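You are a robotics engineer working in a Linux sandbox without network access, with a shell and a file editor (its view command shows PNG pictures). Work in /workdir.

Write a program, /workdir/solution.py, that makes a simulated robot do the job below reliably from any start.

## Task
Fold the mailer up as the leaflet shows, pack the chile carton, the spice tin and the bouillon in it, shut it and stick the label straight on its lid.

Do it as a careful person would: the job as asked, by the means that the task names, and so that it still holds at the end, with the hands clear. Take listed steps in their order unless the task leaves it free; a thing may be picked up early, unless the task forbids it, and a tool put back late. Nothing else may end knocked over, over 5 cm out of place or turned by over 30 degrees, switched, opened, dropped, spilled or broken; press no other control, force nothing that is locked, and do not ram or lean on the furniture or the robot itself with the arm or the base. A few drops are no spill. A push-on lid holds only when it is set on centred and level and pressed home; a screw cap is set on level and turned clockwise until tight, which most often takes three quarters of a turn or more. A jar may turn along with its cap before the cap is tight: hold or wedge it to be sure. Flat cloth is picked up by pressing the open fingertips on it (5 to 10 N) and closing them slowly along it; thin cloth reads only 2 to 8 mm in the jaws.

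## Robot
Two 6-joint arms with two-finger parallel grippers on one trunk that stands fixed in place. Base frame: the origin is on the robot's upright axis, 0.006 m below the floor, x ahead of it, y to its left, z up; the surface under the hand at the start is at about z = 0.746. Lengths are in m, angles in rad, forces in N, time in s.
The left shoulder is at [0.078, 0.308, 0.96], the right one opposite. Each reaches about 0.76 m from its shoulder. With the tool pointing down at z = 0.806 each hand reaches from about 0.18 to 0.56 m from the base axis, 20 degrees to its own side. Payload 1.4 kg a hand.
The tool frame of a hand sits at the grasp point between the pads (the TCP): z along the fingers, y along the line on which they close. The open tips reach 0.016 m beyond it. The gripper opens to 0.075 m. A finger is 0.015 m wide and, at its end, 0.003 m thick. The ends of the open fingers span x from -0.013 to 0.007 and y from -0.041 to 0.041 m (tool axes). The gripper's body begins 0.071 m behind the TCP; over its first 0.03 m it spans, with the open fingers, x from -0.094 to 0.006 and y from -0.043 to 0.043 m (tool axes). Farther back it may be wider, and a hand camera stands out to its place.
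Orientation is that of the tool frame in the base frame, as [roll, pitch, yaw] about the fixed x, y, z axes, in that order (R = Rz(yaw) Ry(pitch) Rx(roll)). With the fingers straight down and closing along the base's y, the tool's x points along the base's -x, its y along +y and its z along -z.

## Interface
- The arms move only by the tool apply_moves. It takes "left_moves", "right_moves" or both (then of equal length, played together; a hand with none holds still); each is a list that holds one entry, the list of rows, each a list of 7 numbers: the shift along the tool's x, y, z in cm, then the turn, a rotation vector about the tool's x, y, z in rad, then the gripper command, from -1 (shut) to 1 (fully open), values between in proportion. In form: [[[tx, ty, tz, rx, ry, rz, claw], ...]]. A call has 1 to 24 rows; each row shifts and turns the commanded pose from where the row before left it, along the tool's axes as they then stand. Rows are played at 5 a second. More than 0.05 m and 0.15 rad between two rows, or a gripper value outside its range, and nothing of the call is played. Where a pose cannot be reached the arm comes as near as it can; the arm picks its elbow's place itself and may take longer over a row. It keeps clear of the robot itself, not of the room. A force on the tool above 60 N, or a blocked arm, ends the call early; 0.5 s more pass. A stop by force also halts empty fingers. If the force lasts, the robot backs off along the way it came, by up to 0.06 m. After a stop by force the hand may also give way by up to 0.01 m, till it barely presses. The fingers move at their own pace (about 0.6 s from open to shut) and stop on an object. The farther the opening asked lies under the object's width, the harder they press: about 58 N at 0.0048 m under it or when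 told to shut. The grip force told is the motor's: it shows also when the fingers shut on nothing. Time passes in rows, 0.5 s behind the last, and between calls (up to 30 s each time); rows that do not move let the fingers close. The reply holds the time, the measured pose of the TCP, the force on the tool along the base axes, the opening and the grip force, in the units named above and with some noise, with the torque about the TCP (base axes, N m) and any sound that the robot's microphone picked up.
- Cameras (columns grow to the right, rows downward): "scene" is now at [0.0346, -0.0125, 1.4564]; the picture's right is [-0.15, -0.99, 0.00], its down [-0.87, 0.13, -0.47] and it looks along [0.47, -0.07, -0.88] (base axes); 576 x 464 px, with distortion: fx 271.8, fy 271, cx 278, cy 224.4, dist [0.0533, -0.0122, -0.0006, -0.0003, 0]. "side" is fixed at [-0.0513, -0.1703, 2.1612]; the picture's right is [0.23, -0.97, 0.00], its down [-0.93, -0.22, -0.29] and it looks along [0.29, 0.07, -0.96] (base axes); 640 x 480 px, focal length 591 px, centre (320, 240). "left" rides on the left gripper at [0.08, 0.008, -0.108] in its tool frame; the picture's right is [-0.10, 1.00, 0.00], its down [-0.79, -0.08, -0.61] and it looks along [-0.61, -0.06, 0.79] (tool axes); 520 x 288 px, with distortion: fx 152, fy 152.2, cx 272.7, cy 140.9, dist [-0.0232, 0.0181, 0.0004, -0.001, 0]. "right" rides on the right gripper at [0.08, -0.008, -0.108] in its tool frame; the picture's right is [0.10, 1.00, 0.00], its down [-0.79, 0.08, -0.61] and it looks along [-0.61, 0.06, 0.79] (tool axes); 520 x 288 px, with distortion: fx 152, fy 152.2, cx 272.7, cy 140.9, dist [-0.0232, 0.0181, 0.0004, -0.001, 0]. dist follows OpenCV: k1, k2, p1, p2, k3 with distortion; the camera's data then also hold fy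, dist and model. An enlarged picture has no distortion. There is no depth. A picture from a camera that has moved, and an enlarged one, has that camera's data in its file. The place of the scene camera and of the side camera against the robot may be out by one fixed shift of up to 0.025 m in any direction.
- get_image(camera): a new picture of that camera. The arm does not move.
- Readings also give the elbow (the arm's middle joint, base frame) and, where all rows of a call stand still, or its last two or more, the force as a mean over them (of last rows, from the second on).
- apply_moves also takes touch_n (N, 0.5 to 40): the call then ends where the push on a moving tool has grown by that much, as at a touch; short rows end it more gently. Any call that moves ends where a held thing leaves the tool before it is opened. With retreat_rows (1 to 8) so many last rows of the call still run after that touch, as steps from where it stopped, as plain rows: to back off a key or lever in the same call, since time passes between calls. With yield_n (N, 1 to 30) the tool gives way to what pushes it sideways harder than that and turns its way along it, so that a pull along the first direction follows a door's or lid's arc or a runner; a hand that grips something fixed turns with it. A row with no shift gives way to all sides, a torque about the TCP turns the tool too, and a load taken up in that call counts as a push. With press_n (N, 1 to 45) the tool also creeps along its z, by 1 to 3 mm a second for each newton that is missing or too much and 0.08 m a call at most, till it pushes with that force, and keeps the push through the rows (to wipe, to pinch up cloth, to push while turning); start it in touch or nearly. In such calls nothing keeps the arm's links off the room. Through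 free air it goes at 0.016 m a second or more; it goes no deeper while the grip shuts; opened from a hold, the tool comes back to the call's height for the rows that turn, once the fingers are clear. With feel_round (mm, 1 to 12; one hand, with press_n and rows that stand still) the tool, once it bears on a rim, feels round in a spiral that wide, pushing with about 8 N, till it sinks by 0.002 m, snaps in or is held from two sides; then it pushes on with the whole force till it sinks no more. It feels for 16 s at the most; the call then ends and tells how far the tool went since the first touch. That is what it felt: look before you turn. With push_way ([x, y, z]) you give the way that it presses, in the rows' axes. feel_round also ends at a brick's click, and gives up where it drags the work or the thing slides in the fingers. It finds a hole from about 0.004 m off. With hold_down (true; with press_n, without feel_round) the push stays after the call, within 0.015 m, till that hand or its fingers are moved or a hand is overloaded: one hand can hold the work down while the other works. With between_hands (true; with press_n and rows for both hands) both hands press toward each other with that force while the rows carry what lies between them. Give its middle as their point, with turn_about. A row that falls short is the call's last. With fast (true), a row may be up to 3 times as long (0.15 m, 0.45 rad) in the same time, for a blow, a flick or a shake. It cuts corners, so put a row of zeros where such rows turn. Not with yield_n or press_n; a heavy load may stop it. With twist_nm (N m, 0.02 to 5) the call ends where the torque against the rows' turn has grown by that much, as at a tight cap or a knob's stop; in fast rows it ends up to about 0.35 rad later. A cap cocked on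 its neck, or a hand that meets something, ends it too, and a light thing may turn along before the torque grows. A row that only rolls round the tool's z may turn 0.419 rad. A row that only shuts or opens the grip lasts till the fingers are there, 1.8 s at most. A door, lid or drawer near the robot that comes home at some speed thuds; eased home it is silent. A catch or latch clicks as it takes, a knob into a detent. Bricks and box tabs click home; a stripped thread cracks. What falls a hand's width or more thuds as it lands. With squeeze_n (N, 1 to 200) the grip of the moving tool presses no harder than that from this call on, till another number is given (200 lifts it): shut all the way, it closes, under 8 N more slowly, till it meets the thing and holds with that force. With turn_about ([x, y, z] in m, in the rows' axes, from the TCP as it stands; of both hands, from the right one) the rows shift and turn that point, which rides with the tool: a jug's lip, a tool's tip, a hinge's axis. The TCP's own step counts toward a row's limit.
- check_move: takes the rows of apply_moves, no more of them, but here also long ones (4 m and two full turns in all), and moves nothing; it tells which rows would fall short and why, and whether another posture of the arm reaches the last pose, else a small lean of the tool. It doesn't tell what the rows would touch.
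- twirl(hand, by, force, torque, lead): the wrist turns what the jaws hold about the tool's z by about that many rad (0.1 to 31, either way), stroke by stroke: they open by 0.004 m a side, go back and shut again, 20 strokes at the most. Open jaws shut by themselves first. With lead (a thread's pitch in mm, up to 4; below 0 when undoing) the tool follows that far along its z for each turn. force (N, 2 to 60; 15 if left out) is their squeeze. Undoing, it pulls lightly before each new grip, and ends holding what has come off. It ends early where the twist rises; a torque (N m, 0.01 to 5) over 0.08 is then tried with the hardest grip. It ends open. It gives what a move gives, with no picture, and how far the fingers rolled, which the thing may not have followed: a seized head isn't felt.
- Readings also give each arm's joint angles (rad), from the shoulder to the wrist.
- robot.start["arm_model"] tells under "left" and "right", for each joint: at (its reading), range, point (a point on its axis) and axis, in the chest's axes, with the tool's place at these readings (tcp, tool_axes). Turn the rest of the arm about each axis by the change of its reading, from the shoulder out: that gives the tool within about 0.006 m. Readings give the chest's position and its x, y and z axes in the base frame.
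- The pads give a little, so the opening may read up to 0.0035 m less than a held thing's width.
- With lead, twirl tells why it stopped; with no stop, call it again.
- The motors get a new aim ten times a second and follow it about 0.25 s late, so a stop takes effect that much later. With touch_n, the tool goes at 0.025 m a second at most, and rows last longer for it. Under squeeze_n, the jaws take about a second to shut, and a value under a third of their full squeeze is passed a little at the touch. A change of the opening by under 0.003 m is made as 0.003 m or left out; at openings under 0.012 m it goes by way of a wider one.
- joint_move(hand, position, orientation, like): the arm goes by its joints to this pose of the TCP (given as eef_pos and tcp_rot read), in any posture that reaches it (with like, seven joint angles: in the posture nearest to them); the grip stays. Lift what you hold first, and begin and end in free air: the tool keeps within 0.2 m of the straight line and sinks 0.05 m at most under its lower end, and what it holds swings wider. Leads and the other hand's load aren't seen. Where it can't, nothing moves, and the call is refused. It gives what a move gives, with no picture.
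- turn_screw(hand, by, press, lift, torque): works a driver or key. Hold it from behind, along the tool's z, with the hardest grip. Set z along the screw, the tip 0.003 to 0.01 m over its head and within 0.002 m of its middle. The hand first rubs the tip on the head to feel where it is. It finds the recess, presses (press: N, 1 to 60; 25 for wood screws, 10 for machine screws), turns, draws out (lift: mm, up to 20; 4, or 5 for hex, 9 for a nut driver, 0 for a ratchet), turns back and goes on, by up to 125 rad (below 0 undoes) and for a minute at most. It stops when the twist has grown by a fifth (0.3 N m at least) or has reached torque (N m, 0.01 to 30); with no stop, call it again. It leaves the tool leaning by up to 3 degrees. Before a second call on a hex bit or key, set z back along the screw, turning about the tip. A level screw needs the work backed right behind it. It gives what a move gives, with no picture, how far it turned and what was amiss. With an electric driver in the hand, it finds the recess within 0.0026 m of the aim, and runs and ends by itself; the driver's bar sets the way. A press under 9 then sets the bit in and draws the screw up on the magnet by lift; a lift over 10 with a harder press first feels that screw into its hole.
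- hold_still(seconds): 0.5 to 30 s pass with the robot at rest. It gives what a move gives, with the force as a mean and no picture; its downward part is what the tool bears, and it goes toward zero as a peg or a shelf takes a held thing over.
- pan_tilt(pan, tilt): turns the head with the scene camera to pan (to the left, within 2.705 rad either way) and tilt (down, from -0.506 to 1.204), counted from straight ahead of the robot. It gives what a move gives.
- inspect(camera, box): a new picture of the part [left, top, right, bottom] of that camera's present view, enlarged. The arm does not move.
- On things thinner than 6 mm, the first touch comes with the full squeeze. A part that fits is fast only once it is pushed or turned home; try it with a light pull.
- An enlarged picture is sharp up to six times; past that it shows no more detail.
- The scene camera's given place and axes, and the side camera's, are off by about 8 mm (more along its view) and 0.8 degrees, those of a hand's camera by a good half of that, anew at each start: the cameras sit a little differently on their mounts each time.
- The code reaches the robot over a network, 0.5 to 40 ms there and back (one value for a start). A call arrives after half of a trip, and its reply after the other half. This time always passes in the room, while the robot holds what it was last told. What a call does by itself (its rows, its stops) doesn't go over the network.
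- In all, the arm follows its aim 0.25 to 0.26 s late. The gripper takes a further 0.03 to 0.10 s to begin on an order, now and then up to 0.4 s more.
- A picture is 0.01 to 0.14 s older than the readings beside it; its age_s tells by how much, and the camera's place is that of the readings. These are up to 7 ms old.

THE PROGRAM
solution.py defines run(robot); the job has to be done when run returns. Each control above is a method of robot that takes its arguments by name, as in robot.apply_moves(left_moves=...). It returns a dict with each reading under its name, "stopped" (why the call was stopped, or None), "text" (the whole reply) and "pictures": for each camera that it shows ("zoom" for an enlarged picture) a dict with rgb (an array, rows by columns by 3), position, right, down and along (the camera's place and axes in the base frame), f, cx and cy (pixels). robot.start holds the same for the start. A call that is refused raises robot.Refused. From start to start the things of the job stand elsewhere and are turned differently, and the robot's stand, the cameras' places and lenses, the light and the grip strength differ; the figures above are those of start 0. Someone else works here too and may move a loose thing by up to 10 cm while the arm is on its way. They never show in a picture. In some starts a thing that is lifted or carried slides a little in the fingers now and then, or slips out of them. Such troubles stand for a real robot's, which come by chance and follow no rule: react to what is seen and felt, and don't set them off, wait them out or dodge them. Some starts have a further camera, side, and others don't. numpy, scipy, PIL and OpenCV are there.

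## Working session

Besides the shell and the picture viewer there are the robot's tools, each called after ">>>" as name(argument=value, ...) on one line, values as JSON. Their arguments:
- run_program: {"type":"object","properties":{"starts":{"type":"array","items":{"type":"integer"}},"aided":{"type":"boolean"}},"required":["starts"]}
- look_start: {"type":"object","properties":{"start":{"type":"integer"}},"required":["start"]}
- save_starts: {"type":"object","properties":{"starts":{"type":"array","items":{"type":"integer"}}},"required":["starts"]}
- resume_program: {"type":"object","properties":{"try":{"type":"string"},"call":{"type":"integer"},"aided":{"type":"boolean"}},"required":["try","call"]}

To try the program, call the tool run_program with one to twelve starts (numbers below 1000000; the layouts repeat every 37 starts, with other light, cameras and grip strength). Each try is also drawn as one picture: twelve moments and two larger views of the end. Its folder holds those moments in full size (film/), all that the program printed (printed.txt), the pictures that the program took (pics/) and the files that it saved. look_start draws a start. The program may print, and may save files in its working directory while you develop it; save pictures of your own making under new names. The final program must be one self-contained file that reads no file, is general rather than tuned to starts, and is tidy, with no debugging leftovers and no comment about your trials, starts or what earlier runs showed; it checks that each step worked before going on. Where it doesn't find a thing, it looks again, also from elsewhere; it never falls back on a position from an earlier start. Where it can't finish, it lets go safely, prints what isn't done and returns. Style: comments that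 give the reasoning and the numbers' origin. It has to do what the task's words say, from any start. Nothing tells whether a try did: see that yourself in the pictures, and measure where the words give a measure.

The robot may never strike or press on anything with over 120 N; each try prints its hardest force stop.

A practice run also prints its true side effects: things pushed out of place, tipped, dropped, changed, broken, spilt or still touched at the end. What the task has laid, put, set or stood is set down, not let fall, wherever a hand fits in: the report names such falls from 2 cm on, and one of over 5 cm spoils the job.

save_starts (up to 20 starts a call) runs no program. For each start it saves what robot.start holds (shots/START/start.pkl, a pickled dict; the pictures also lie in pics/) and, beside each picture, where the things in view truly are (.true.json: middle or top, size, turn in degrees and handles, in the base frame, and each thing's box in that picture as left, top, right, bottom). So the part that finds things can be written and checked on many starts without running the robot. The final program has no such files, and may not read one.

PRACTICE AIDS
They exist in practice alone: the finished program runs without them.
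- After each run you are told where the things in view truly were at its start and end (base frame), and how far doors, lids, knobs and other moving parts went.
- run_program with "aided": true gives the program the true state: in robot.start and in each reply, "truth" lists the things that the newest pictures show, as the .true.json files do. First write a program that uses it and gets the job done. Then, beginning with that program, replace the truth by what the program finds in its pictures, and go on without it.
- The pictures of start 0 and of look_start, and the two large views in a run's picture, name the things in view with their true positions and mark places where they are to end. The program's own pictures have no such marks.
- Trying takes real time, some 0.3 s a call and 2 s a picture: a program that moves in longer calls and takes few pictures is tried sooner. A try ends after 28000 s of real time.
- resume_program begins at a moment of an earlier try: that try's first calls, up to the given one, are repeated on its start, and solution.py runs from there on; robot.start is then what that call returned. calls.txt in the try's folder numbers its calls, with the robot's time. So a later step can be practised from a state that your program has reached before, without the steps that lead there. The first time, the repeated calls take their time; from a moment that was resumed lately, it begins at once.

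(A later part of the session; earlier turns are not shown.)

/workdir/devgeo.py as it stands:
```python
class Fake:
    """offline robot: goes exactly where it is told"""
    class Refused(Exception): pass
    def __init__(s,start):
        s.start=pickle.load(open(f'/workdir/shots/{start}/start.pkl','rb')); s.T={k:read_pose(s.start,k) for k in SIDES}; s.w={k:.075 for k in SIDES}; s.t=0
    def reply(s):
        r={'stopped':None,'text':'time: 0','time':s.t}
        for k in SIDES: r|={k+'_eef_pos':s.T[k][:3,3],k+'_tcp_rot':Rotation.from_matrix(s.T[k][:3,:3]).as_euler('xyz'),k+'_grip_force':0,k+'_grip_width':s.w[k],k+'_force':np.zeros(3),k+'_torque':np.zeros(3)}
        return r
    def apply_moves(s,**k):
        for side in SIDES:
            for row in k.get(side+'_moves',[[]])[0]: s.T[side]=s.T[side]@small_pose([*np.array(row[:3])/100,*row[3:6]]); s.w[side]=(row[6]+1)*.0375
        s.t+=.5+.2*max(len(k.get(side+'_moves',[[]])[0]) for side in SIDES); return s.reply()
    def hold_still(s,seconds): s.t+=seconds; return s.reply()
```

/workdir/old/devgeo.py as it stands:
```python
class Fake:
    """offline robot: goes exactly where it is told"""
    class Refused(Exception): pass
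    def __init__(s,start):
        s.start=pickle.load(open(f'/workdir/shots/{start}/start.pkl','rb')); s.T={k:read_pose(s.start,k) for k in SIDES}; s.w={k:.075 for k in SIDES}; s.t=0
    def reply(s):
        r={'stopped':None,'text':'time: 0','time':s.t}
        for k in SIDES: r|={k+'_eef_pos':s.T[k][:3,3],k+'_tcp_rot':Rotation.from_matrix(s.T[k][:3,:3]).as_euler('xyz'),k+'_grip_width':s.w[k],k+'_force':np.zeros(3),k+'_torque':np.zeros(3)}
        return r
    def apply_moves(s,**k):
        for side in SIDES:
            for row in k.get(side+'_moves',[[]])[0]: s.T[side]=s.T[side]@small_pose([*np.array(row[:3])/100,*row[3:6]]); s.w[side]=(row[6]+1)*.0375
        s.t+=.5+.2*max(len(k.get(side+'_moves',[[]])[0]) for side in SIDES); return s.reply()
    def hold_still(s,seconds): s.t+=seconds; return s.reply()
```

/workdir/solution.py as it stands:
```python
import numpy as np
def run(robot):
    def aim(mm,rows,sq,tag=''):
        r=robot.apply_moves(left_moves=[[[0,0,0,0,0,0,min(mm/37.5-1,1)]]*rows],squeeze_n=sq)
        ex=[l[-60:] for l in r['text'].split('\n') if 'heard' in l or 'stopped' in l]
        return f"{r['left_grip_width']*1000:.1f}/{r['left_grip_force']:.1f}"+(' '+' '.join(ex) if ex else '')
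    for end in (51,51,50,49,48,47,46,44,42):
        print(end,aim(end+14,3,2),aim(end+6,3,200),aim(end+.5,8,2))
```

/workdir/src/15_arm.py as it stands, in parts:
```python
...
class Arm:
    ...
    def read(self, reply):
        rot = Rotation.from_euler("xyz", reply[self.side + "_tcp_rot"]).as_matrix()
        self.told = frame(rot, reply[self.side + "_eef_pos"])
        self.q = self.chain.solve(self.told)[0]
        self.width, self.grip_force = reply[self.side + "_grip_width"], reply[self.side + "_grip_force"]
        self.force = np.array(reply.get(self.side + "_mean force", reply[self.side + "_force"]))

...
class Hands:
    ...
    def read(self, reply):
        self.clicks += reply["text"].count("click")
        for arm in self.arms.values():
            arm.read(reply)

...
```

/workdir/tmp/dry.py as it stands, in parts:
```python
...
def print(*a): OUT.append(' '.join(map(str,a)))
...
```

>>> resume_program(try="096_start73", call=407)

```text
start 73: the program ran to its end; ended at 823 s after 27 calls; force stops 0; side effects: kit chiles broken; kit chiles is still touched; picture: runs/098_start73/film.png
truly, at the start (base frame, m): mailer middle [0.363, 0.06, 0.742], turned -86.0 degrees; chile carton middle [0.309, 0.491, 0.75], turned 40.0 degrees; mailer inside top [0.367, 0.06, 0.744], turned -86.0 degrees; spice tin middle [0.334, 0.353, 0.749], turned -178.0 degrees; bouillon middle [0.344, -0.306, 0.749], turned -44.0 degrees; label middle [0.478, -0.368, 0.816], turned -69.0 degrees; mailer right front ear middle [0.276, -0.077, 0.742], turned to -0.0 degrees (shut 90.0, open 0.0); mailer left outer wall middle [0.353, 0.194, 0.742], turned to 0.0 degrees (shut 90.0, open 0.0); mailer left wall top middle [0.351, 0.229,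 0.742], turned to 0.0 degrees (shut 90.0, open 0.0); mailer left inner wall middle [0.348, 0.263, 0.742], turned to 0.0 degrees (shut 90.0, open 0.0); mailer left front ear middle [0.257, 0.182, 0.742], turned to -0.0 degrees (shut 90.0, open 0.0); mailer right outer wall middle [0.373, -0.075, 0.742], turned to 0.0 degrees (shut 90.0, open 0.0); mailer right wall top middle [0.376, -0.11, 0.742], turned to 0.0 degrees (shut 90.0, open 0.0); mailer left back ear middle [0.45, 0.196, 0.742], turned to 0.0 degrees (shut 90.0, open 0.0); mailer front wall middle [0.266, 0.052, 0.742], turned to 0.0 degrees (shut 90.0, open 0.0); mailer right inner wall middle [0.378, -0.144, 0.742], turned to 0.0 degrees (shut 90.0, open 0.0)
truly, at the end (base frame, m): mailer middle [0.401, 0.078, 0.742], turned -90.0 degrees; chile carton middle [0.311, 0.49, 0.75], turned 40.0 degrees; mailer inside top [0.405, 0.078, 0.744], turned -90.0 degrees; spice tin middle [0.533, 0.359, 0.749], turned -137.0 degrees; bouillon middle [0.344, -0.306, 0.749], turned -44.0 degrees; label middle [0.478, -0.368, 0.816], turned -69.0 degrees; label feeder middle [0.509, -0.357, 0.778], turned -69.0 degrees; mailer left outer wall middle [0.4, 0.181, 0.774], turned to 89.6 degrees (shut 90.0, open 0.0); mailer left wall top middle [0.4, 0.178, 0.806], turned to 80.0 degrees (shut 90.0, open 0.0); mailer left inner wall middle [0.4, 0.174, 0.775], turned to 99.3 degrees (shut 90.0, open 0.0); mailer left lid wing middle [0.465, 0.194, 0.872], turned to 6.4 degrees (shut 90.0, open 0.0); mailer right lid wing middle [0.47, -0.037, 0.872], turned to 0.9 degrees (shut 90.0, open 0.0); mailer right wall top middle [0.401, -0.023, 0.806], turned to 81.3 degrees (shut 90.0, open 0.0); mailer right outer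 wall middle [0.401, -0.026, 0.774], turned to 89.6 degrees (shut 90.0, open 0.0); mailer right inner wall middle [0.401, -0.019, 0.775], turned to 98.0 degrees (shut 90.0, open 0.0); mailer front wall middle [0.334, 0.077, 0.774], turned to 89.0 degrees (shut 90.0, open 0.0)
truly, parts that move: mailer right front ear turns from 90 (shut) to 0 (open) degrees: -0 at the start, -0 to -0 on the way, -0 at the end; mailer left outer wall turns from 90 (shut) to 0 (open) degrees: 0 at the start, 0 to 89.6 on the way, 89.6 at the end; mailer left wall top turns from 90 (shut) to 0 (open) degrees: 0 at the start, 0 to 80 on the way, 80 at the end; mailer left inner wall turns from 90 (shut) to 0 (open) degrees: 0 at the start, 0 to 99.3 on the way, 99.3 at the end; mailer left front ear turns from 90 (shut) to 0 (open) degrees: -0 at the start, -0 to -0 on the way, -0 at the end; mailer right outer wall turns from 90 (shut) to 0 (open) degrees: 0 at the start, 0 to 89.6 on the way, 89.6 at the end; mailer right wall top turns from 90 (shut) to 0 (open) degrees: 0 at the start, 0 to 81.3 on the way, 81.3 at the end; mailer left back ear turns from 90 (shut) to 0 (open) degrees: 0 at the start, 0 to 0 on the way, 0 at the end
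51 66.1/0.2 57.1/0.3 51.6/8.4
51 65.5/0.1 56.5/0.0 51.9/0.0 heard: crack
50 63.8/0.0 55.7/0.1 49.9/0.1
49 62.9/0.0 54.8/0.1 49.0/0.8
48 61.8/0.0 53.9/0.0 48.4/3.2
47 61.5/0.0 53.4/0.0 48.4/4.4
46 60.3/0.0 52.2/0.0 48.1/5.9
44 58.0/0.0 49.9/0.0 48.1/6.2
42 56.0/0.0 47.6/10.5 ng left the tool; the commanded pose is now the measured one 48.1/5.9
```

```bash
cd /workdir; cat > tmp/gr.py <<'E'
import numpy as np
def run(robot):
    S={'w':robot.start['left_grip_width']*1000}
    def aim(mm,rows,sq=2,first=None):
        c=min(mm/37.5-1,1)
        r=robot.apply_moves(left_moves=[([first+[c]] if first else [])+[[0,0,0,0,0,0,c]]*rows],squeeze_n=sq)
        ex=[l[-12:] for l in r['text'].split('\n') if 'heard' in l or 'stopped' in l]
        S['w']=r['left_grip_width']*1000; S['f']=r['left_grip_force']
        return f"{S['w']:.1f}"+(f"/{S['f']:.1f}" if S['f']>.4 else '')+(' '+' '.join(ex) if ex else '')
E
(cat tmp/gr.py; cat <<'E'
    for spin in (0,.14,-.14,-.1):
        aim(72,3); print('spin',spin,aim(72,3,2,[0,0,0,-.48*spin,0,.87*spin]),aim(61,5),aim(S['w']-3,2),aim(S['w']-3,3))
        for k in range(8):
            print('  ',aim(S['w']+5,3),aim(S['w']-3,2),aim(S['w']-3,8))
    aim(72,3)
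E
) > solution.py
```

```text
(no output)
```

>>> resume_program(try="096_start73", call=407)

```text
start 73: the program ran to its end; ended at 947 s after 117 calls; force stops 0; side effects: kit chiles broken; picture: runs/099_start73/film.png
truly, at the start (base frame, m): mailer middle [0.363, 0.06, 0.742], turned -86.0 degrees; chile carton middle [0.309, 0.491, 0.75], turned 40.0 degrees; mailer inside top [0.367, 0.06, 0.744], turned -86.0 degrees; spice tin middle [0.334, 0.353, 0.749], turned -178.0 degrees; bouillon middle [0.344, -0.306, 0.749], turned -44.0 degrees; label middle [0.478, -0.368, 0.816], turned -69.0 degrees; mailer right front ear middle [0.276, -0.077, 0.742], turned to -0.0 degrees (shut 90.0, open 0.0); mailer left outer wall middle [0.353, 0.194, 0.742], turned to 0.0 degrees (shut 90.0, open 0.0); mailer left wall top middle [0.351, 0.229, 0.742], turned to 0.0 degrees (shut 90.0, open 0.0); mailer left inner wall middle [0.348, 0.263, 0.742], turned to 0.0 degrees (shut 90.0, open 0.0); mailer left front ear middle [0.257, 0.182, 0.742], turned to -0.0 degrees (shut 90.0, open 0.0); mailer right outer wall middle [0.373, -0.075, 0.742], turned to 0.0 degrees (shut 90.0, open 0.0); mailer right wall top middle [0.376, -0.11, 0.742], turned to 0.0 degrees (shut 90.0, open 0.0); mailer left back ear middle [0.45, 0.196, 0.742], turned to 0.0 degrees (shut 90.0, open 0.0); mailer front wall middle [0.266, 0.052, 0.742], turned to 0.0 degrees (shut 90.0, open 0.0); mailer right inner wall middle [0.378, -0.144, 0.742], turned to 0.0 degrees (shut 90.0, open 0.0)
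truly, at the end (base frame, m): mailer middle [0.401, 0.078, 0.742], turned -90.0 degrees; chile carton middle [0.318, 0.488, 0.75], turned 46.0 degrees; mailer inside top [0.405, 0.078, 0.744], turned -90.0 degrees; spice tin middle [0.533, 0.359, 0.749], turned -137.0 degrees; bouillon middle [0.344, -0.306, 0.749], turned -44.0 degrees; label middle [0.478, -0.368, 0.816], turned -69.0 degrees; label feeder middle [0.509, -0.357, 0.778], turned -69.0 degrees; mailer left outer wall middle [0.4, 0.181, 0.774], turned to 89.6 degrees (shut 90.0, open 0.0); mailer left wall top middle [0.4, 0.178, 0.806], turned to 80.0 degrees (shut 90.0, open 0.0); mailer left inner wall middle [0.4, 0.174, 0.775], turned to 99.3 degrees (shut 90.0, open 0.0); mailer left lid wing middle [0.465, 0.194, 0.872], turned to 6.4 degrees (shut 90.0, open 0.0); mailer right lid wing middle [0.47, -0.037, 0.872], turned to 0.9 degrees (shut 90.0, open 0.0); mailer right wall top middle [0.401, -0.023, 0.806], turned to 81.3 degrees (shut 90.0, open 0.0); mailer right outer wall middle [0.401, -0.026, 0.774], turned to 89.6 degrees (shut 90.0, open 0.0); mailer right inner wall middle [0.401, -0.019, 0.775], turned to 98.0 degrees (shut 90.0, open 0.0); mailer front wall middle [0.334, 0.077, 0.774], turned to 89.0 degrees (shut 90.0, open 0.0)
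truly, parts that move: mailer right front ear turns from 90 (shut) to 0 (open) degrees: -0 at the start, -0 to -0 on the way, -0 at the end; mailer left outer wall turns from 90 (shut) to 0 (open) degrees: 0 at the start, 0 to 89.6 on the way, 89.6 at the end; mailer left wall top turns from 90 (shut) to 0 (open) degrees: 0 at the start, 0 to 80 on the way, 80 at the end; mailer left inner wall turns from 90 (shut) to 0 (open) degrees: 0 at the start, 0 to 99.3 on the way, 99.3 at the end; mailer left front ear turns from 90 (shut) to 0 (open) degrees: -0 at the start, -0 to -0 on the way, -0 at the end; mailer right outer wall turns from 90 (shut) to 0 (open) degrees: 0 at the start, 0 to 89.6 on the way, 89.6 at the end; mailer right wall top turns from 90 (shut) to 0 (open) degrees: 0 at the start, 0 to 81.3 on the way, 81.3 at the end; mailer left back ear turns from 90 (shut) to 0 (open) degrees: 0 at the start, 0 to 0 on the way, 0 at the end
spin 0 71.9 60.0 56.0 52.5/1.7
   57.4 54.5 51.6/7.2 measured one
   56.8 52.8 51.9/6.5
   56.8 53.9 51.9/6.1
   56.8 53.9 51.9/5.8
   56.8 52.8 51.9/7.0
   56.8 53.9 51.9/5.6
   56.8 53.9 51.9/5.9
   56.8 53.9 51.9/6.6
spin 0.14 71.9 61.8 58.9 54.8
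   59.7 55.7 53.1/1.5
   58.0 54.2 52.2/6.2
   57.1 54.2 52.2/6.1
   57.1 54.2 52.2/6.3
   57.1 53.4/1.1 52.8/3.3
   57.7 53.9 50.5 heard: crack measured one
   55.7 51.6 49.0/3.6
   54.2 50.2 48.4/6.4
spin -0.14 72.5 59.4 56.5 52.5
   57.4 53.4 50.5/0.6
   55.7 51.6 48.1/3.9
   53.1 49.3 47.8/6.6
   52.8 49.9 46.7 measured one
   51.9 47.8 45.2/1.6
   50.2 46.1 44.4/6.3
   49.6 46.4 44.4/5.6
   49.6 46.4 44.7/6.1
spin -0.1 71.6 61.5 58.6 54.5
   59.7 56.5 53.6
   58.6 54.5 50.5
   55.7 51.6 48.7
   53.6 50.5 46.7
   51.6 48.7 45.2/3.6
   50.2 47.3 45.2/4.8
   50.2 46.4 44.9/6.7
   49.9 47.0 44.9/5.7
```

```bash
cd /workdir; (cat tmp/gr.py; cat <<'E'
    for spin in (0,.14,-.1,-.18,.28):
        aim(72,3); aim(72,3,2,[0,0,0,-.48*spin,0,.87*spin]); s=57; out=[]
        for k in range(8):
            aim(s+6,3); a=aim(s,3,200); out.append(a+'>'+aim(S['w']-2.4,8)); s=S['w']+2
        print(spin,*out)
    aim(72,3)
E
) > solution.py
```

```text
(no output)
```

>>> resume_program(try="096_start73", call=407)

```text
start 73: the program crashed; ended at 902 s after 80 calls; force stops 0; side effects: kit chiles broken; picture: runs/100_start73/film.png
truly, at the start (base frame, m): mailer middle [0.363, 0.06, 0.742], turned -86.0 degrees; chile carton middle [0.309, 0.491, 0.75], turned 40.0 degrees; mailer inside top [0.367, 0.06, 0.744], turned -86.0 degrees; spice tin middle [0.334, 0.353, 0.749], turned -178.0 degrees; bouillon middle [0.344, -0.306, 0.749], turned -44.0 degrees; label middle [0.478, -0.368, 0.816], turned -69.0 degrees; mailer right front ear middle [0.276, -0.077, 0.742], turned to -0.0 degrees (shut 90.0, open 0.0); mailer left outer wall middle [0.353, 0.194, 0.742], turned to 0.0 degrees (shut 90.0, open 0.0); mailer left wall top middle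 [0.351, 0.229, 0.742], turned to 0.0 degrees (shut 90.0, open 0.0); mailer left inner wall middle [0.348, 0.263, 0.742], turned to 0.0 degrees (shut 90.0, open 0.0); mailer left front ear middle [0.257, 0.182, 0.742], turned to -0.0 degrees (shut 90.0, open 0.0); mailer right outer wall middle [0.373, -0.075, 0.742], turned to 0.0 degrees (shut 90.0, open 0.0); mailer right wall top middle [0.376, -0.11, 0.742], turned to 0.0 degrees (shut 90.0, open 0.0); mailer left back ear middle [0.45, 0.196, 0.742], turned to 0.0 degrees (shut 90.0, open 0.0); mailer front wall middle [0.266, 0.052, 0.742], turned to 0.0 degrees (shut 90.0, open 0.0); mailer right inner wall middle [0.378, -0.144, 0.742], turned to 0.0 degrees (shut 90.0, open 0.0)
truly, at the end (base frame, m): mailer middle [0.401, 0.078, 0.742], turned -90.0 degrees; chile carton middle [0.312, 0.488, 0.75], turned 40.0 degrees; mailer inside top [0.405, 0.078, 0.744], turned -90.0 degrees; spice tin middle [0.533, 0.359, 0.749], turned -137.0 degrees; bouillon middle [0.344, -0.306, 0.749], turned -44.0 degrees; label middle [0.478, -0.368, 0.816], turned -69.0 degrees; label feeder middle [0.509, -0.357, 0.778], turned -69.0 degrees; mailer left outer wall middle [0.4, 0.181, 0.774], turned to 89.6 degrees (shut 90.0, open 0.0); mailer left wall top middle [0.4, 0.178, 0.806], turned to 80.0 degrees (shut 90.0, open 0.0); mailer left inner wall middle [0.4, 0.174, 0.775], turned to 99.3 degrees (shut 90.0, open 0.0); mailer left lid wing middle [0.465, 0.194, 0.872], turned to 6.4 degrees (shut 90.0, open 0.0); mailer right lid wing middle [0.47, -0.037, 0.872], turned to 0.9 degrees (shut 90.0, open 0.0); mailer right wall top middle [0.401, -0.023, 0.806], turned to 81.3 degrees (shut 90.0, open 0.0); mailer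 right outer wall middle [0.401, -0.026, 0.774], turned to 89.6 degrees (shut 90.0, open 0.0); mailer right inner wall middle [0.401, -0.019, 0.775], turned to 98.0 degrees (shut 90.0, open 0.0); mailer front wall middle [0.334, 0.077, 0.774], turned to 89.0 degrees (shut 90.0, open 0.0)
truly, parts that move: mailer right front ear turns from 90 (shut) to 0 (open) degrees: -0 at the start, -0 to -0 on the way, -0 at the end; mailer left outer wall turns from 90 (shut) to 0 (open) degrees: 0 at the start, 0 to 89.6 on the way, 89.6 at the end; mailer left wall top turns from 90 (shut) to 0 (open) degrees: 0 at the start, 0 to 80 on the way, 80 at the end; mailer left inner wall turns from 90 (shut) to 0 (open) degrees: 0 at the start, 0 to 99.3 on the way, 99.3 at the end; mailer left front ear turns from 90 (shut) to 0 (open) degrees: -0 at the start, -0 to -0 on the way, -0 at the end; mailer right outer wall turns from 90 (shut) to 0 (open) degrees: 0 at the start, 0 to 89.6 on the way, 89.6 at the end; mailer right wall top turns from 90 (shut) to 0 (open) degrees: 0 at the start, 0 to 81.3 on the way, 81.3 at the end; mailer left back ear turns from 90 (shut) to 0 (open) degrees: 0 at the start, 0 to 0 on the way, 0 at the end
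0 57.1>53.1 55.1>51.9/5.0 53.9>51.9/5.7 53.9>51.9/5.6 53.9>51.9 heard: crack 53.9>49.9 51.9>49.0/0.6 51.0>48.1/6.5
0.14 57.1>54.2 56.0>52.2 54.2>50.2 52.2>49.3/1.2 51.3>49.0/3.5 51.0>48.7/4.4 50.8>48.7/5.5 50.8>48.7/5.7
-0.1 56.5>53.6 55.7>52.5 54.5>51.6 53.6>49.6 51.6>48.1/2.6 49.9>47.6/4.6 49.6>47.3/8.5 49.3>46.4/0.5 measured one
Traceback (most recent call last):
  File "solution.py", line 11, in run
    aim(72,3); aim(72,3,2,[0,0,0,-.48*spin,0,.87*spin]); s=57; out=[]
               ~~~^^^^^^^^^^^^^^^^^^^^^^^^^^^^^^^^^^^^^
  File "solution.py", line 6, in aim
    r=robot.apply_moves(left_moves=[([first+[c]] if first else [])+[[0,0,0,0,0,0,c]]*rows],squeeze_n=sq)
Refused: row 1 steps farther than a row can; nothing moved
```

```bash
cd /workdir; (cat tmp/gr.py; cat <<'E'
    for up,down in ((3.2,2.4),(3.2,3.4),(3.2,4),(4,4.4),(4,3.9)):
        aim(75,3,200); aim(70,3,200); out=[]
        for k in range(10):
            w=S['w']; aim(w+up,2); a=S['w']; aim(a-down,3); out.append(f"+{a-w:.0f}{S['w']-a:.0f}")
        print(up,down,*out)
    for sq in (8,12,20,40):
        aim(75,3,200); aim(70,3,200); out=[]
        for k in range(6):
            w=S['w']; aim(w+3.2,2,sq); a=S['w']; aim(a-4,3,sq); out.append(f"+{a-w:.0f}{S['w']-a:.0f}")
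        print('sq',sq,*out)
    aim(72,3)
E
) > solution.py
```

```text
(no output)
```

>>> resume_program(try="096_start73", call=407)

```text
start 73: the program ran to its end; ended at 969 s after 167 calls; force stops 0; side effects: none; picture: runs/101_start73/film.png
truly, at the start (base frame, m): mailer middle [0.363, 0.06, 0.742], turned -86.0 degrees; chile carton middle [0.309, 0.491, 0.75], turned 40.0 degrees; mailer inside top [0.367, 0.06, 0.744], turned -86.0 degrees; spice tin middle [0.334, 0.353, 0.749], turned -178.0 degrees; bouillon middle [0.344, -0.306, 0.749], turned -44.0 degrees; label middle [0.478, -0.368, 0.816], turned -69.0 degrees; mailer right front ear middle [0.276, -0.077, 0.742], turned to -0.0 degrees (shut 90.0, open 0.0); mailer left outer wall middle [0.353, 0.194, 0.742], turned to 0.0 degrees (shut 90.0, open 0.0); mailer left wall top middle [0.351, 0.229, 0.742], turned to 0.0 degrees (shut 90.0, open 0.0); mailer left inner wall middle [0.348, 0.263, 0.742], turned to 0.0 degrees (shut 90.0, open 0.0); mailer left front ear middle [0.257, 0.182, 0.742], turned to -0.0 degrees (shut 90.0, open 0.0); mailer right outer wall middle [0.373, -0.075, 0.742], turned to 0.0 degrees (shut 90.0, open 0.0); mailer right wall top middle [0.376, -0.11, 0.742], turned to 0.0 degrees (shut 90.0, open 0.0); mailer left back ear middle [0.45, 0.196, 0.742], turned to 0.0 degrees (shut 90.0, open 0.0); mailer front wall middle [0.266, 0.052, 0.742], turned to 0.0 degrees (shut 90.0, open 0.0); mailer right inner wall middle [0.378, -0.144, 0.742], turned to 0.0 degrees (shut 90.0, open 0.0)
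truly, at the end (base frame, m): mailer middle [0.401, 0.078, 0.742], turned -90.0 degrees; chile carton middle [0.31, 0.49, 0.75], turned 40.0 degrees; mailer inside top [0.405, 0.078, 0.744], turned -90.0 degrees; spice tin middle [0.533, 0.359, 0.749], turned -137.0 degrees; bouillon middle [0.344, -0.306, 0.749], turned -44.0 degrees; label middle [0.478, -0.368, 0.816], turned -69.0 degrees; label feeder middle [0.509, -0.357, 0.778], turned -69.0 degrees; mailer left outer wall middle [0.4, 0.181, 0.774], turned to 89.6 degrees (shut 90.0, open 0.0); mailer left wall top middle [0.4, 0.178, 0.806], turned to 80.0 degrees (shut 90.0, open 0.0); mailer left inner wall middle [0.4, 0.174, 0.775], turned to 99.3 degrees (shut 90.0, open 0.0); mailer left lid wing middle [0.465, 0.194, 0.872], turned to 6.4 degrees (shut 90.0, open 0.0); mailer right lid wing middle [0.47, -0.037, 0.872], turned to 0.9 degrees (shut 90.0, open 0.0); mailer right wall top middle [0.401, -0.023, 0.806], turned to 81.3 degrees (shut 90.0, open 0.0); mailer right outer wall middle [0.401, -0.026, 0.774], turned to 89.6 degrees (shut 90.0, open 0.0); mailer right inner wall middle [0.401, -0.019, 0.775], turned to 98.0 degrees (shut 90.0, open 0.0); mailer front wall middle [0.334, 0.077, 0.774], turned to 89.0 degrees (shut 90.0, open 0.0)
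truly, parts that move: mailer right front ear turns from 90 (shut) to 0 (open) degrees: -0 at the start, -0 to -0 on the way, -0 at the end; mailer left outer wall turns from 90 (shut) to 0 (open) degrees: 0 at the start, 0 to 89.6 on the way, 89.6 at the end; mailer left wall top turns from 90 (shut) to 0 (open) degrees: 0 at the start, 0 to 80 on the way, 80 at the end; mailer left inner wall turns from 90 (shut) to 0 (open) degrees: 0 at the start, 0 to 99.3 on the way, 99.3 at the end; mailer left front ear turns from 90 (shut) to 0 (open) degrees: -0 at the start, -0 to -0 on the way, -0 at the end; mailer right outer wall turns from 90 (shut) to 0 (open) degrees: 0 at the start, 0 to 89.6 on the way, 89.6 at the end; mailer right wall top turns from 90 (shut) to 0 (open) degrees: 0 at the start, 0 to 81.3 on the way, 81.3 at the end; mailer left back ear turns from 90 (shut) to 0 (open) degrees: 0 at the start, 0 to 0 on the way, 0 at the end
3.2 2.4 +3-4 +3-3 +3-3 +3-3 +3-3 +3-3 +3-3 +3-3 +3-3 +3-3
3.2 3.4 +3-4 +3-3 +3-4 +3-3 +3-3 +3-4 +3-3 +3-3 +3-3 +3-3
3.2 4 +3-6 +3-6 +3-6 +3-6 +3-4 +3-4 +3-6 +3-4 +3-2 +3-3
4 4.4 +4-6 +4-4 +4-6 +4-6 +4-6 +4-6 +4-6 +4-6 +4-6 +4-5
4 3.9 +4-6 +3-3 +4-3 +4-6 +4-6 +4-6 +4-3 +4-4 +4-6 +4-4
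sq 8 +3-3 +3-3 +3-4 +3-3 +3-3 +3-3
sq 12 +3-3 +3-3 +3-3 +3-3 +3-3 +3-3
sq 20 +3-4 +3-3 +3-3 +3-3 +3-3 +3-3
sq 40 +3-4 +3-4 +3-4 +3-4 +3-4 +3-4
```

```bash
cd /workdir && (cat tmp/gr.py; cat <<'E'
    for up,sq,down in ((5.65,2,2.4),(6.35,2,2.4),(5.65,8,3),(6.35,8,3),(6.35,2,1.9),(6.35,2,2.9)):
        aim(75,3,200); aim(68,3,200); out=[]
        for k in range(7):
            w=S['w']; aim(w+up,2,sq); a=S['w']; aim(a-down,3,sq); b=S['w']; aim(b-down,3,sq); out.append(f"+{a-w:.0f}{b-a:.0f}{S['w']-b:.0f}")
        print(up,sq,down,*out)
    aim(72,3)
E
) > solution.py
```

```text
(no output)
```

>>> resume_program(try="096_start73", call=407)

```text
start 73: the program ran to its end; ended at 939 s after 139 calls; force stops 0; side effects: none; picture: runs/102_start73/film.png
truly, at the start (base frame, m): mailer middle [0.363, 0.06, 0.742], turned -86.0 degrees; chile carton middle [0.309, 0.491, 0.75], turned 40.0 degrees; mailer inside top [0.367, 0.06, 0.744], turned -86.0 degrees; spice tin middle [0.334, 0.353, 0.749], turned -178.0 degrees; bouillon middle [0.344, -0.306, 0.749], turned -44.0 degrees; label middle [0.478, -0.368, 0.816], turned -69.0 degrees; mailer right front ear middle [0.276, -0.077, 0.742], turned to -0.0 degrees (shut 90.0, open 0.0); mailer left outer wall middle [0.353, 0.194, 0.742], turned to 0.0 degrees (shut 90.0, open 0.0); mailer left wall top middle [0.351, 0.229, 0.742], turned to 0.0 degrees (shut 90.0, open 0.0); mailer left inner wall middle [0.348, 0.263, 0.742], turned to 0.0 degrees (shut 90.0, open 0.0); mailer left front ear middle [0.257, 0.182, 0.742], turned to -0.0 degrees (shut 90.0, open 0.0); mailer right outer wall middle [0.373, -0.075, 0.742], turned to 0.0 degrees (shut 90.0, open 0.0); mailer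 right wall top middle [0.376, -0.11, 0.742], turned to 0.0 degrees (shut 90.0, open 0.0); mailer left back ear middle [0.45, 0.196, 0.742], turned to 0.0 degrees (shut 90.0, open 0.0); mailer front wall middle [0.266, 0.052, 0.742], turned to 0.0 degrees (shut 90.0, open 0.0); mailer right inner wall middle [0.378, -0.144, 0.742], turned to 0.0 degrees (shut 90.0, open 0.0)
truly, at the end (base frame, m): mailer middle [0.401, 0.078, 0.742], turned -90.0 degrees; chile carton middle [0.309, 0.491, 0.75], turned 40.0 degrees; mailer inside top [0.405, 0.078, 0.744], turned -90.0 degrees; spice tin middle [0.533, 0.359, 0.749], turned -137.0 degrees; bouillon middle [0.344, -0.306, 0.749], turned -44.0 degrees; label middle [0.478, -0.368, 0.816], turned -69.0 degrees; label feeder middle [0.509, -0.357, 0.778], turned -69.0 degrees; mailer left outer wall middle [0.4, 0.181, 0.774], turned to 89.6 degrees (shut 90.0, open 0.0); mailer left wall top middle [0.4, 0.178, 0.806], turned to 80.0 degrees (shut 90.0, open 0.0); mailer left inner wall middle [0.4, 0.174, 0.775], turned to 99.3 degrees (shut 90.0, open 0.0); mailer left lid wing middle [0.465, 0.194, 0.872], turned to 6.4 degrees (shut 90.0, open 0.0); mailer right lid wing middle [0.47, -0.037, 0.872], turned to 0.9 degrees (shut 90.0, open 0.0); mailer right wall top middle [0.401, -0.023, 0.806], turned to 81.3 degrees (shut 90.0, open 0.0); mailer right outer wall middle [0.401, -0.026, 0.774], turned to 89.6 degrees (shut 90.0, open 0.0); mailer right inner wall middle [0.401, -0.019, 0.775], turned to 98.0 degrees (shut 90.0, open 0.0); mailer front wall middle [0.334, 0.077, 0.774], turned to 89.0 degrees (shut 90.0, open 0.0)
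truly, parts that move: mailer right front ear turns from 90 (shut) to 0 (open) degrees: -0 at the start, -0 to -0 on the way, -0 at the end; mailer left outer wall turns from 90 (shut) to 0 (open) degrees: 0 at the start, 0 to 89.6 on the way, 89.6 at the end; mailer left wall top turns from 90 (shut) to 0 (open) degrees: 0 at the start, 0 to 80 on the way, 80 at the end; mailer left inner wall turns from 90 (shut) to 0 (open) degrees: 0 at the start, 0 to 99.3 on the way, 99.3 at the end; mailer left front ear turns from 90 (shut) to 0 (open) degrees: -0 at the start, -0 to -0 on the way, -0 at the end; mailer right outer wall turns from 90 (shut) to 0 (open) degrees: 0 at the start, 0 to 89.6 on the way, 89.6 at the end; mailer right wall top turns from 90 (shut) to 0 (open) degrees: 0 at the start, 0 to 81.3 on the way, 81.3 at the end; mailer left back ear turns from 90 (shut) to 0 (open) degrees: 0 at the start, 0 to 0 on the way, 0 at the end
5.65 2 2.4 +6-4-3 +6-3-3 +6-3-3 +6-3-3 +6-3-4 +6-3-3 +6-3-3
6.35 2 2.4 +6-3-3 +6-3-3 +6-3-3 +6-3-4 +6-4-3 +6-3-3 +6-3-3
5.65 8 3 +6-3-4 +6-3-3 +6-3-3 +6-3-3 +6-3-3 +6-3-3 +6-3-3
6.35 8 3 +6-3-3 +6-4-3 +6-3-3 +6-4-3 +6-3-4 +6-3-3 +6-4-3
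6.35 2 1.9 +6-3-3 +6-3-3 +6-3-3 +6-4-4 +6-3-3 +6-3-3 +6-3-3
6.35 2 2.9 +6-3-3 +6-3-3 +6-3-3 +6-3-3 +6-3-3 +6-3-3 +6-3-4
```

```bash
cd /workdir; for f in runs/09[56]_start*/log.txt; do grep -h "picked_up\|put_in\|set_aside" $f | grep -o "w[0-9.]*/[0-9]*\|left the tool" | tr '\n' ' ' | python3 -c "
import sys,itertools
t=sys.stdin.read().replace('left the tool','LEFT').split()
t=[k for k,_ in itertools.groupby(t) if not k.startswith(('w47.','w48.')) or int(k.split('/')[1])<8]
print('$f'[5:16],' '.join(t)[:170])"; done
```

```text
095_start55 w51.2/8 w51.2/7 w51.7/4 w51.7/3 w46.4/6 w46.4/7 w46.4/6 w46.4/5 w46.4/6
095_start57 w63.9/3 w50.6/5 w50.6/6 w50.6/5 w45.7/3 w45.7/2 w45.7/3 w45.7/2 LEFT w45.7/2 LEFT w45.7/3
095_start59 w51.7/3 w45.4/6 w45.4/8 w45.4/7 w51.1/8 w51.1/7 w51.1/8 w47.0/6 w47.0/5 w47.0/6
095_start60 w51.4/6 w51.4/7 w51.1/9 w51.1/8 w51.1/9 w51.1/8 LEFT w46.1/5 w46.1/6 LEFT w45.6/5 w45.6/6 w45.6/5
095_start61 w51.7/8 w51.7/9 w51.7/8 w51.7/9 w45.6/9 w45.6/10 w45.6/9 w45.6/10 w45.6/9
095_start64 w51.8/4 w51.8/6 w51.8/4 w51.8/5 w46.8/6 w46.5/4 w46.5/5 w46.5/4 w46.5/5
095_start65 w51.5/9 w51.5/8
095_start66 w51.0/3 w51.4/2 LEFT w45.2/4 w45.0/4 w44.8/4 w44.8/5 w44.8/4
095_start67 w50.7/4 w51.7/3 w51.7/2 w51.5/3 w51.5/4 w51.5/3 w45.7/7 w45.1/2
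095_start69 w51.5/4 w51.5/3 w53.2/6 w47.9/7 w45.6/4 LEFT w45.6/4 w45.6/3 w45.6/4 w45.6/3 w45.4/3
095_start70 
095_start71 
096_start57 w50.8/6 w50.8/5 w50.8/6 w50.8/5 w50.8/6 w45.5/2 w45.5/3 w45.5/2 w45.2/4 w45.2/5 w45.2/4 w45.2/5
096_start65 w51.5/9 w50.5/50 LEFT w50.3/50 w51.9/6 w51.9/7 w51.9/6 w45.6/5 w45.6/6 w45.6/5 w45.6/6 w45.6/5
096_start70 w51.0/9 w51.0/8 w51.0/9
096_start71 w51.3/2 w51.4/2 w51.5/2 w50.7/4 w50.7/3 w50.7/4 LEFT w45.2/3 w45.2/2 w45.3/2 w45.3/3
096_start72 w51.8/4 LEFT w51.8/3 w51.8/4 w51.8/3 w51.0/7 w51.0/8 w45.1/8 w45.6/2 LEFT w45.6/3 w45.4/5 w45.4/4
096_start73 
096_start74 w65.5/3 w51.4/3 w50.9/7 w50.9/6 w50.9/7 w50.9/6 w50.9/7 w50.9/6 w45.6/5 w45.6/4 w45.4/5
096_start75 LEFT w53.4/3 w53.0/2 LEFT
096_start76 w51.7/4 w51.4/8 w46.0/7 w46.0/6 w45.8/5 w45.6/8 w45.6/9 w45.6/8 w45.6/9
096_start77 w51.5/3 w51.5/2 w51.5/4 w51.5/3 w51.5/2 w46.2/6 w46.2/5 w45.3/6
096_start78 w51.0/7 w45.2/9 w45.2/10 w45.2/6
096_start79 w51.0/6 w51.0/4 w51.0/5 w51.0/4 w51.0/5 w51.0/4 w45.1/7 w45.6/3 w45.6/2 w45.6/3 w45.6/2
```

```bash
cd /workdir && cat tmp/ed.py && grep -n "def pressing" -A32 src/*.py | cut -d- -f3- | cut -c1-170 && grep -n "def encloses" -A6 src/30_mailer.py && cat tmp/hdr.py | head -30
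```

```text
def sub(f,a,b,n=1):
    f='/workdir/'+f if '/' in f or f.startswith('dev') else __import__('glob').glob('/workdir/src/'+f+'*')[0]
    s=open(f).read(); assert a in s,(f,a); open(f,'w').write(s.replace(a,b) if n==0 else s.replace(a,b,n))
def cut(f,a,b,new):
    f='/workdir/'+f if '/' in f else __import__('glob').glob('/workdir/src/'+f+'*')[0]
    s=open(f).read(); i=s.index(a); k=s.index(b,i) if b else len(s); open(f,'w').write(s[:i]+new+s[k:]); return s[i:k]
src/50_fold.py:26:def pressing(x, y, force, height=0):
    """A way to hold the mailer: pressed on the table, where that is clear of the other hand's steps."""
    def hold(job, arm, beside):
        def make(x, y, out, back, spin):
            above, near, on = (job.mailer.hand((x, y, height + z), leaning(arm, out, back, spin)) for z in (30, 10, 3))
            return [Step(above, opening=0), Step(near, rows=2), Step(on, rows=3), Step(on, counter - force * EZ)]

        # The table's friction alone takes only about 9 N, so the hold also pulls against half of the other hand's push.
        pushes = np.array([NO_PUSH] + [step.push for step in beside if step.push is not None])
        counter = (pushes.max(0) + pushes.min(0)) * (-0.5, -0.5, 0)
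        touch = dict.fromkeys(PANELS, 15) if height else {}
        *steps, last = job.steps_for(Manoeuvre(arm, make, touch, x=x, y=y, out=(30, 0, 42), back=(15, -15, 35), spin=(0, -90, 130)), beside)
        job.reach(arm, steps[0])
        job.move(arm, steps[1:], rest=0)
        if arm.pose[2, 3] > arm.goal[2, 3] + 0.012:
            raise Trouble("something is in the holding hand's way")
        # The robot calls a press that needs too great a lead "blocked" and lets off: then press less.
        for less in (0, 5, 10):
            if not job.hands.move({arm: Step(arm.goal, last.push + less * EZ, rows=4)}):
                break

    return hold


def fold_in_turn(job, hold, *folds):
    """Make some folds with one hand while the other holds the mailer."""
    mailer, arm = job.mailer, folds[0].arm

    def left_to_do():
        return [fold for fold in folds if mailer.angles[fold.crease] < fold.least or not fold.secure()]

    def attempt():
        making_room(job)
84:    def encloses(self, point):
85-        """Whether a point lies over the floor."""
86-        return np.all(np.abs(carry(inverse(self.pose), point)[:2]) < PANELS["floor"][3].max(0)[:2])
87-
88-    def hand(self, at, rot, part=(0, 0, 0)):
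89-        """The hand's pose with a part of it (mm from the middle of the tips) at a point (mm, the mailer's axes)."""
90-        return self.pose @ frame(rot, np.multiply(at, MM)) @ frame(pos=np.multiply(part, -MM))
import glob,os
os.chdir('/workdir'); os.environ['OMP_NUM_THREADS']=os.environ['OPENBLAS_NUM_THREADS']='1'
exec(compile(''.join(open(f).read() for f in sorted(glob.glob('src/[0-9]*.py'))+['dev.py','devgeo.py','tmp/lay.py']),'<src>','exec'))
D.dry=True
LF={n:(T[0] if isinstance(T,tuple) else T) for n,T in (lambda L:L.items() if isinstance(L,dict) else enumerate(L))(pickle.load(open('tmp/leaflets.pkl','rb')))}
def _look(s,expected={}): s.mailer.angles|=expected
Job.look=_look; Job.find=lambda s,n:None; Job.recheck=lambda *a:where()!="lay_label"; Job.has_moved=lambda *a,**k:False
Eyes.view=lambda *a,**k:None
def fit_pack(v,n,b,free=0): return 1,b.pose
BOX={'front wall':87,'back wall':87}
for s in SIDES: BOX|={s+' front ear':90,s+' back ear':90,s+' outer wall':90,s+' wall top':90,s+' inner wall':90}
def fake(pos=(.42,0),yaw=-90,angles=None,n=None):
    j=D.job=Job(Rec(Fake(31))); j.room.slack=0; z=.74
    if n is not None:
        L=layout(n); z=L['mailer']['centre'][2]
        if pos is None: pos,yaw=L['mailer']['centre'][:2],L['mailer']['yaw']
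        P=lambda k:frame(turn(EZ,L[k]['yaw']*DEG),L[k]['centre'])
        j.room.things={k:Block(P(k),PACKS[k]) for k in PACKS}|{'label feeder':Feeder(P('label')@inverse(LABEL_ON_FEEDER),FEEDER_SIZE),'leaflet':Block(LF[n]@LEAFLET_FACE@frame(pos=(0,.15,-.04)),(.43,.31,.1))}
    j.mailer.pose=on_table(*pos,yaw*DEG,z); j.mailer.angles|=angles or {}; j.room.table=z-.0015
    j.hands.move({a:Step(j.rest_pose(a),opening=0) for a in (j.left,j.right)},by_joints=True); return j
def bare_table(j,arm):
    T=inverse(j.room.things['leaflet'].pose@inverse(LEAFLET_FACE@frame(pos=(0,.15,-.04)))); y=j.room.things['leaflet'].pose[1,3]
    return lambda P:bool(np.all((P[:,1]<y+.95)&(P[:,1]>y-.2)&(P[:,0]>.2)))

@hook(Hands,'read')
def _(old,s,r):
    old(s,r)
    for a in s.arms.values(): a.q=a.aim
def walls(j):
    j.mailer.angles|={'front wall':81,'back wall':84,'right lid wing':2,'left lid wing':8}; [j.room.things.pop(k) for k in PACKS]; j.mailer.pose=choose_work_place(j,work_area(j.mailer))
```

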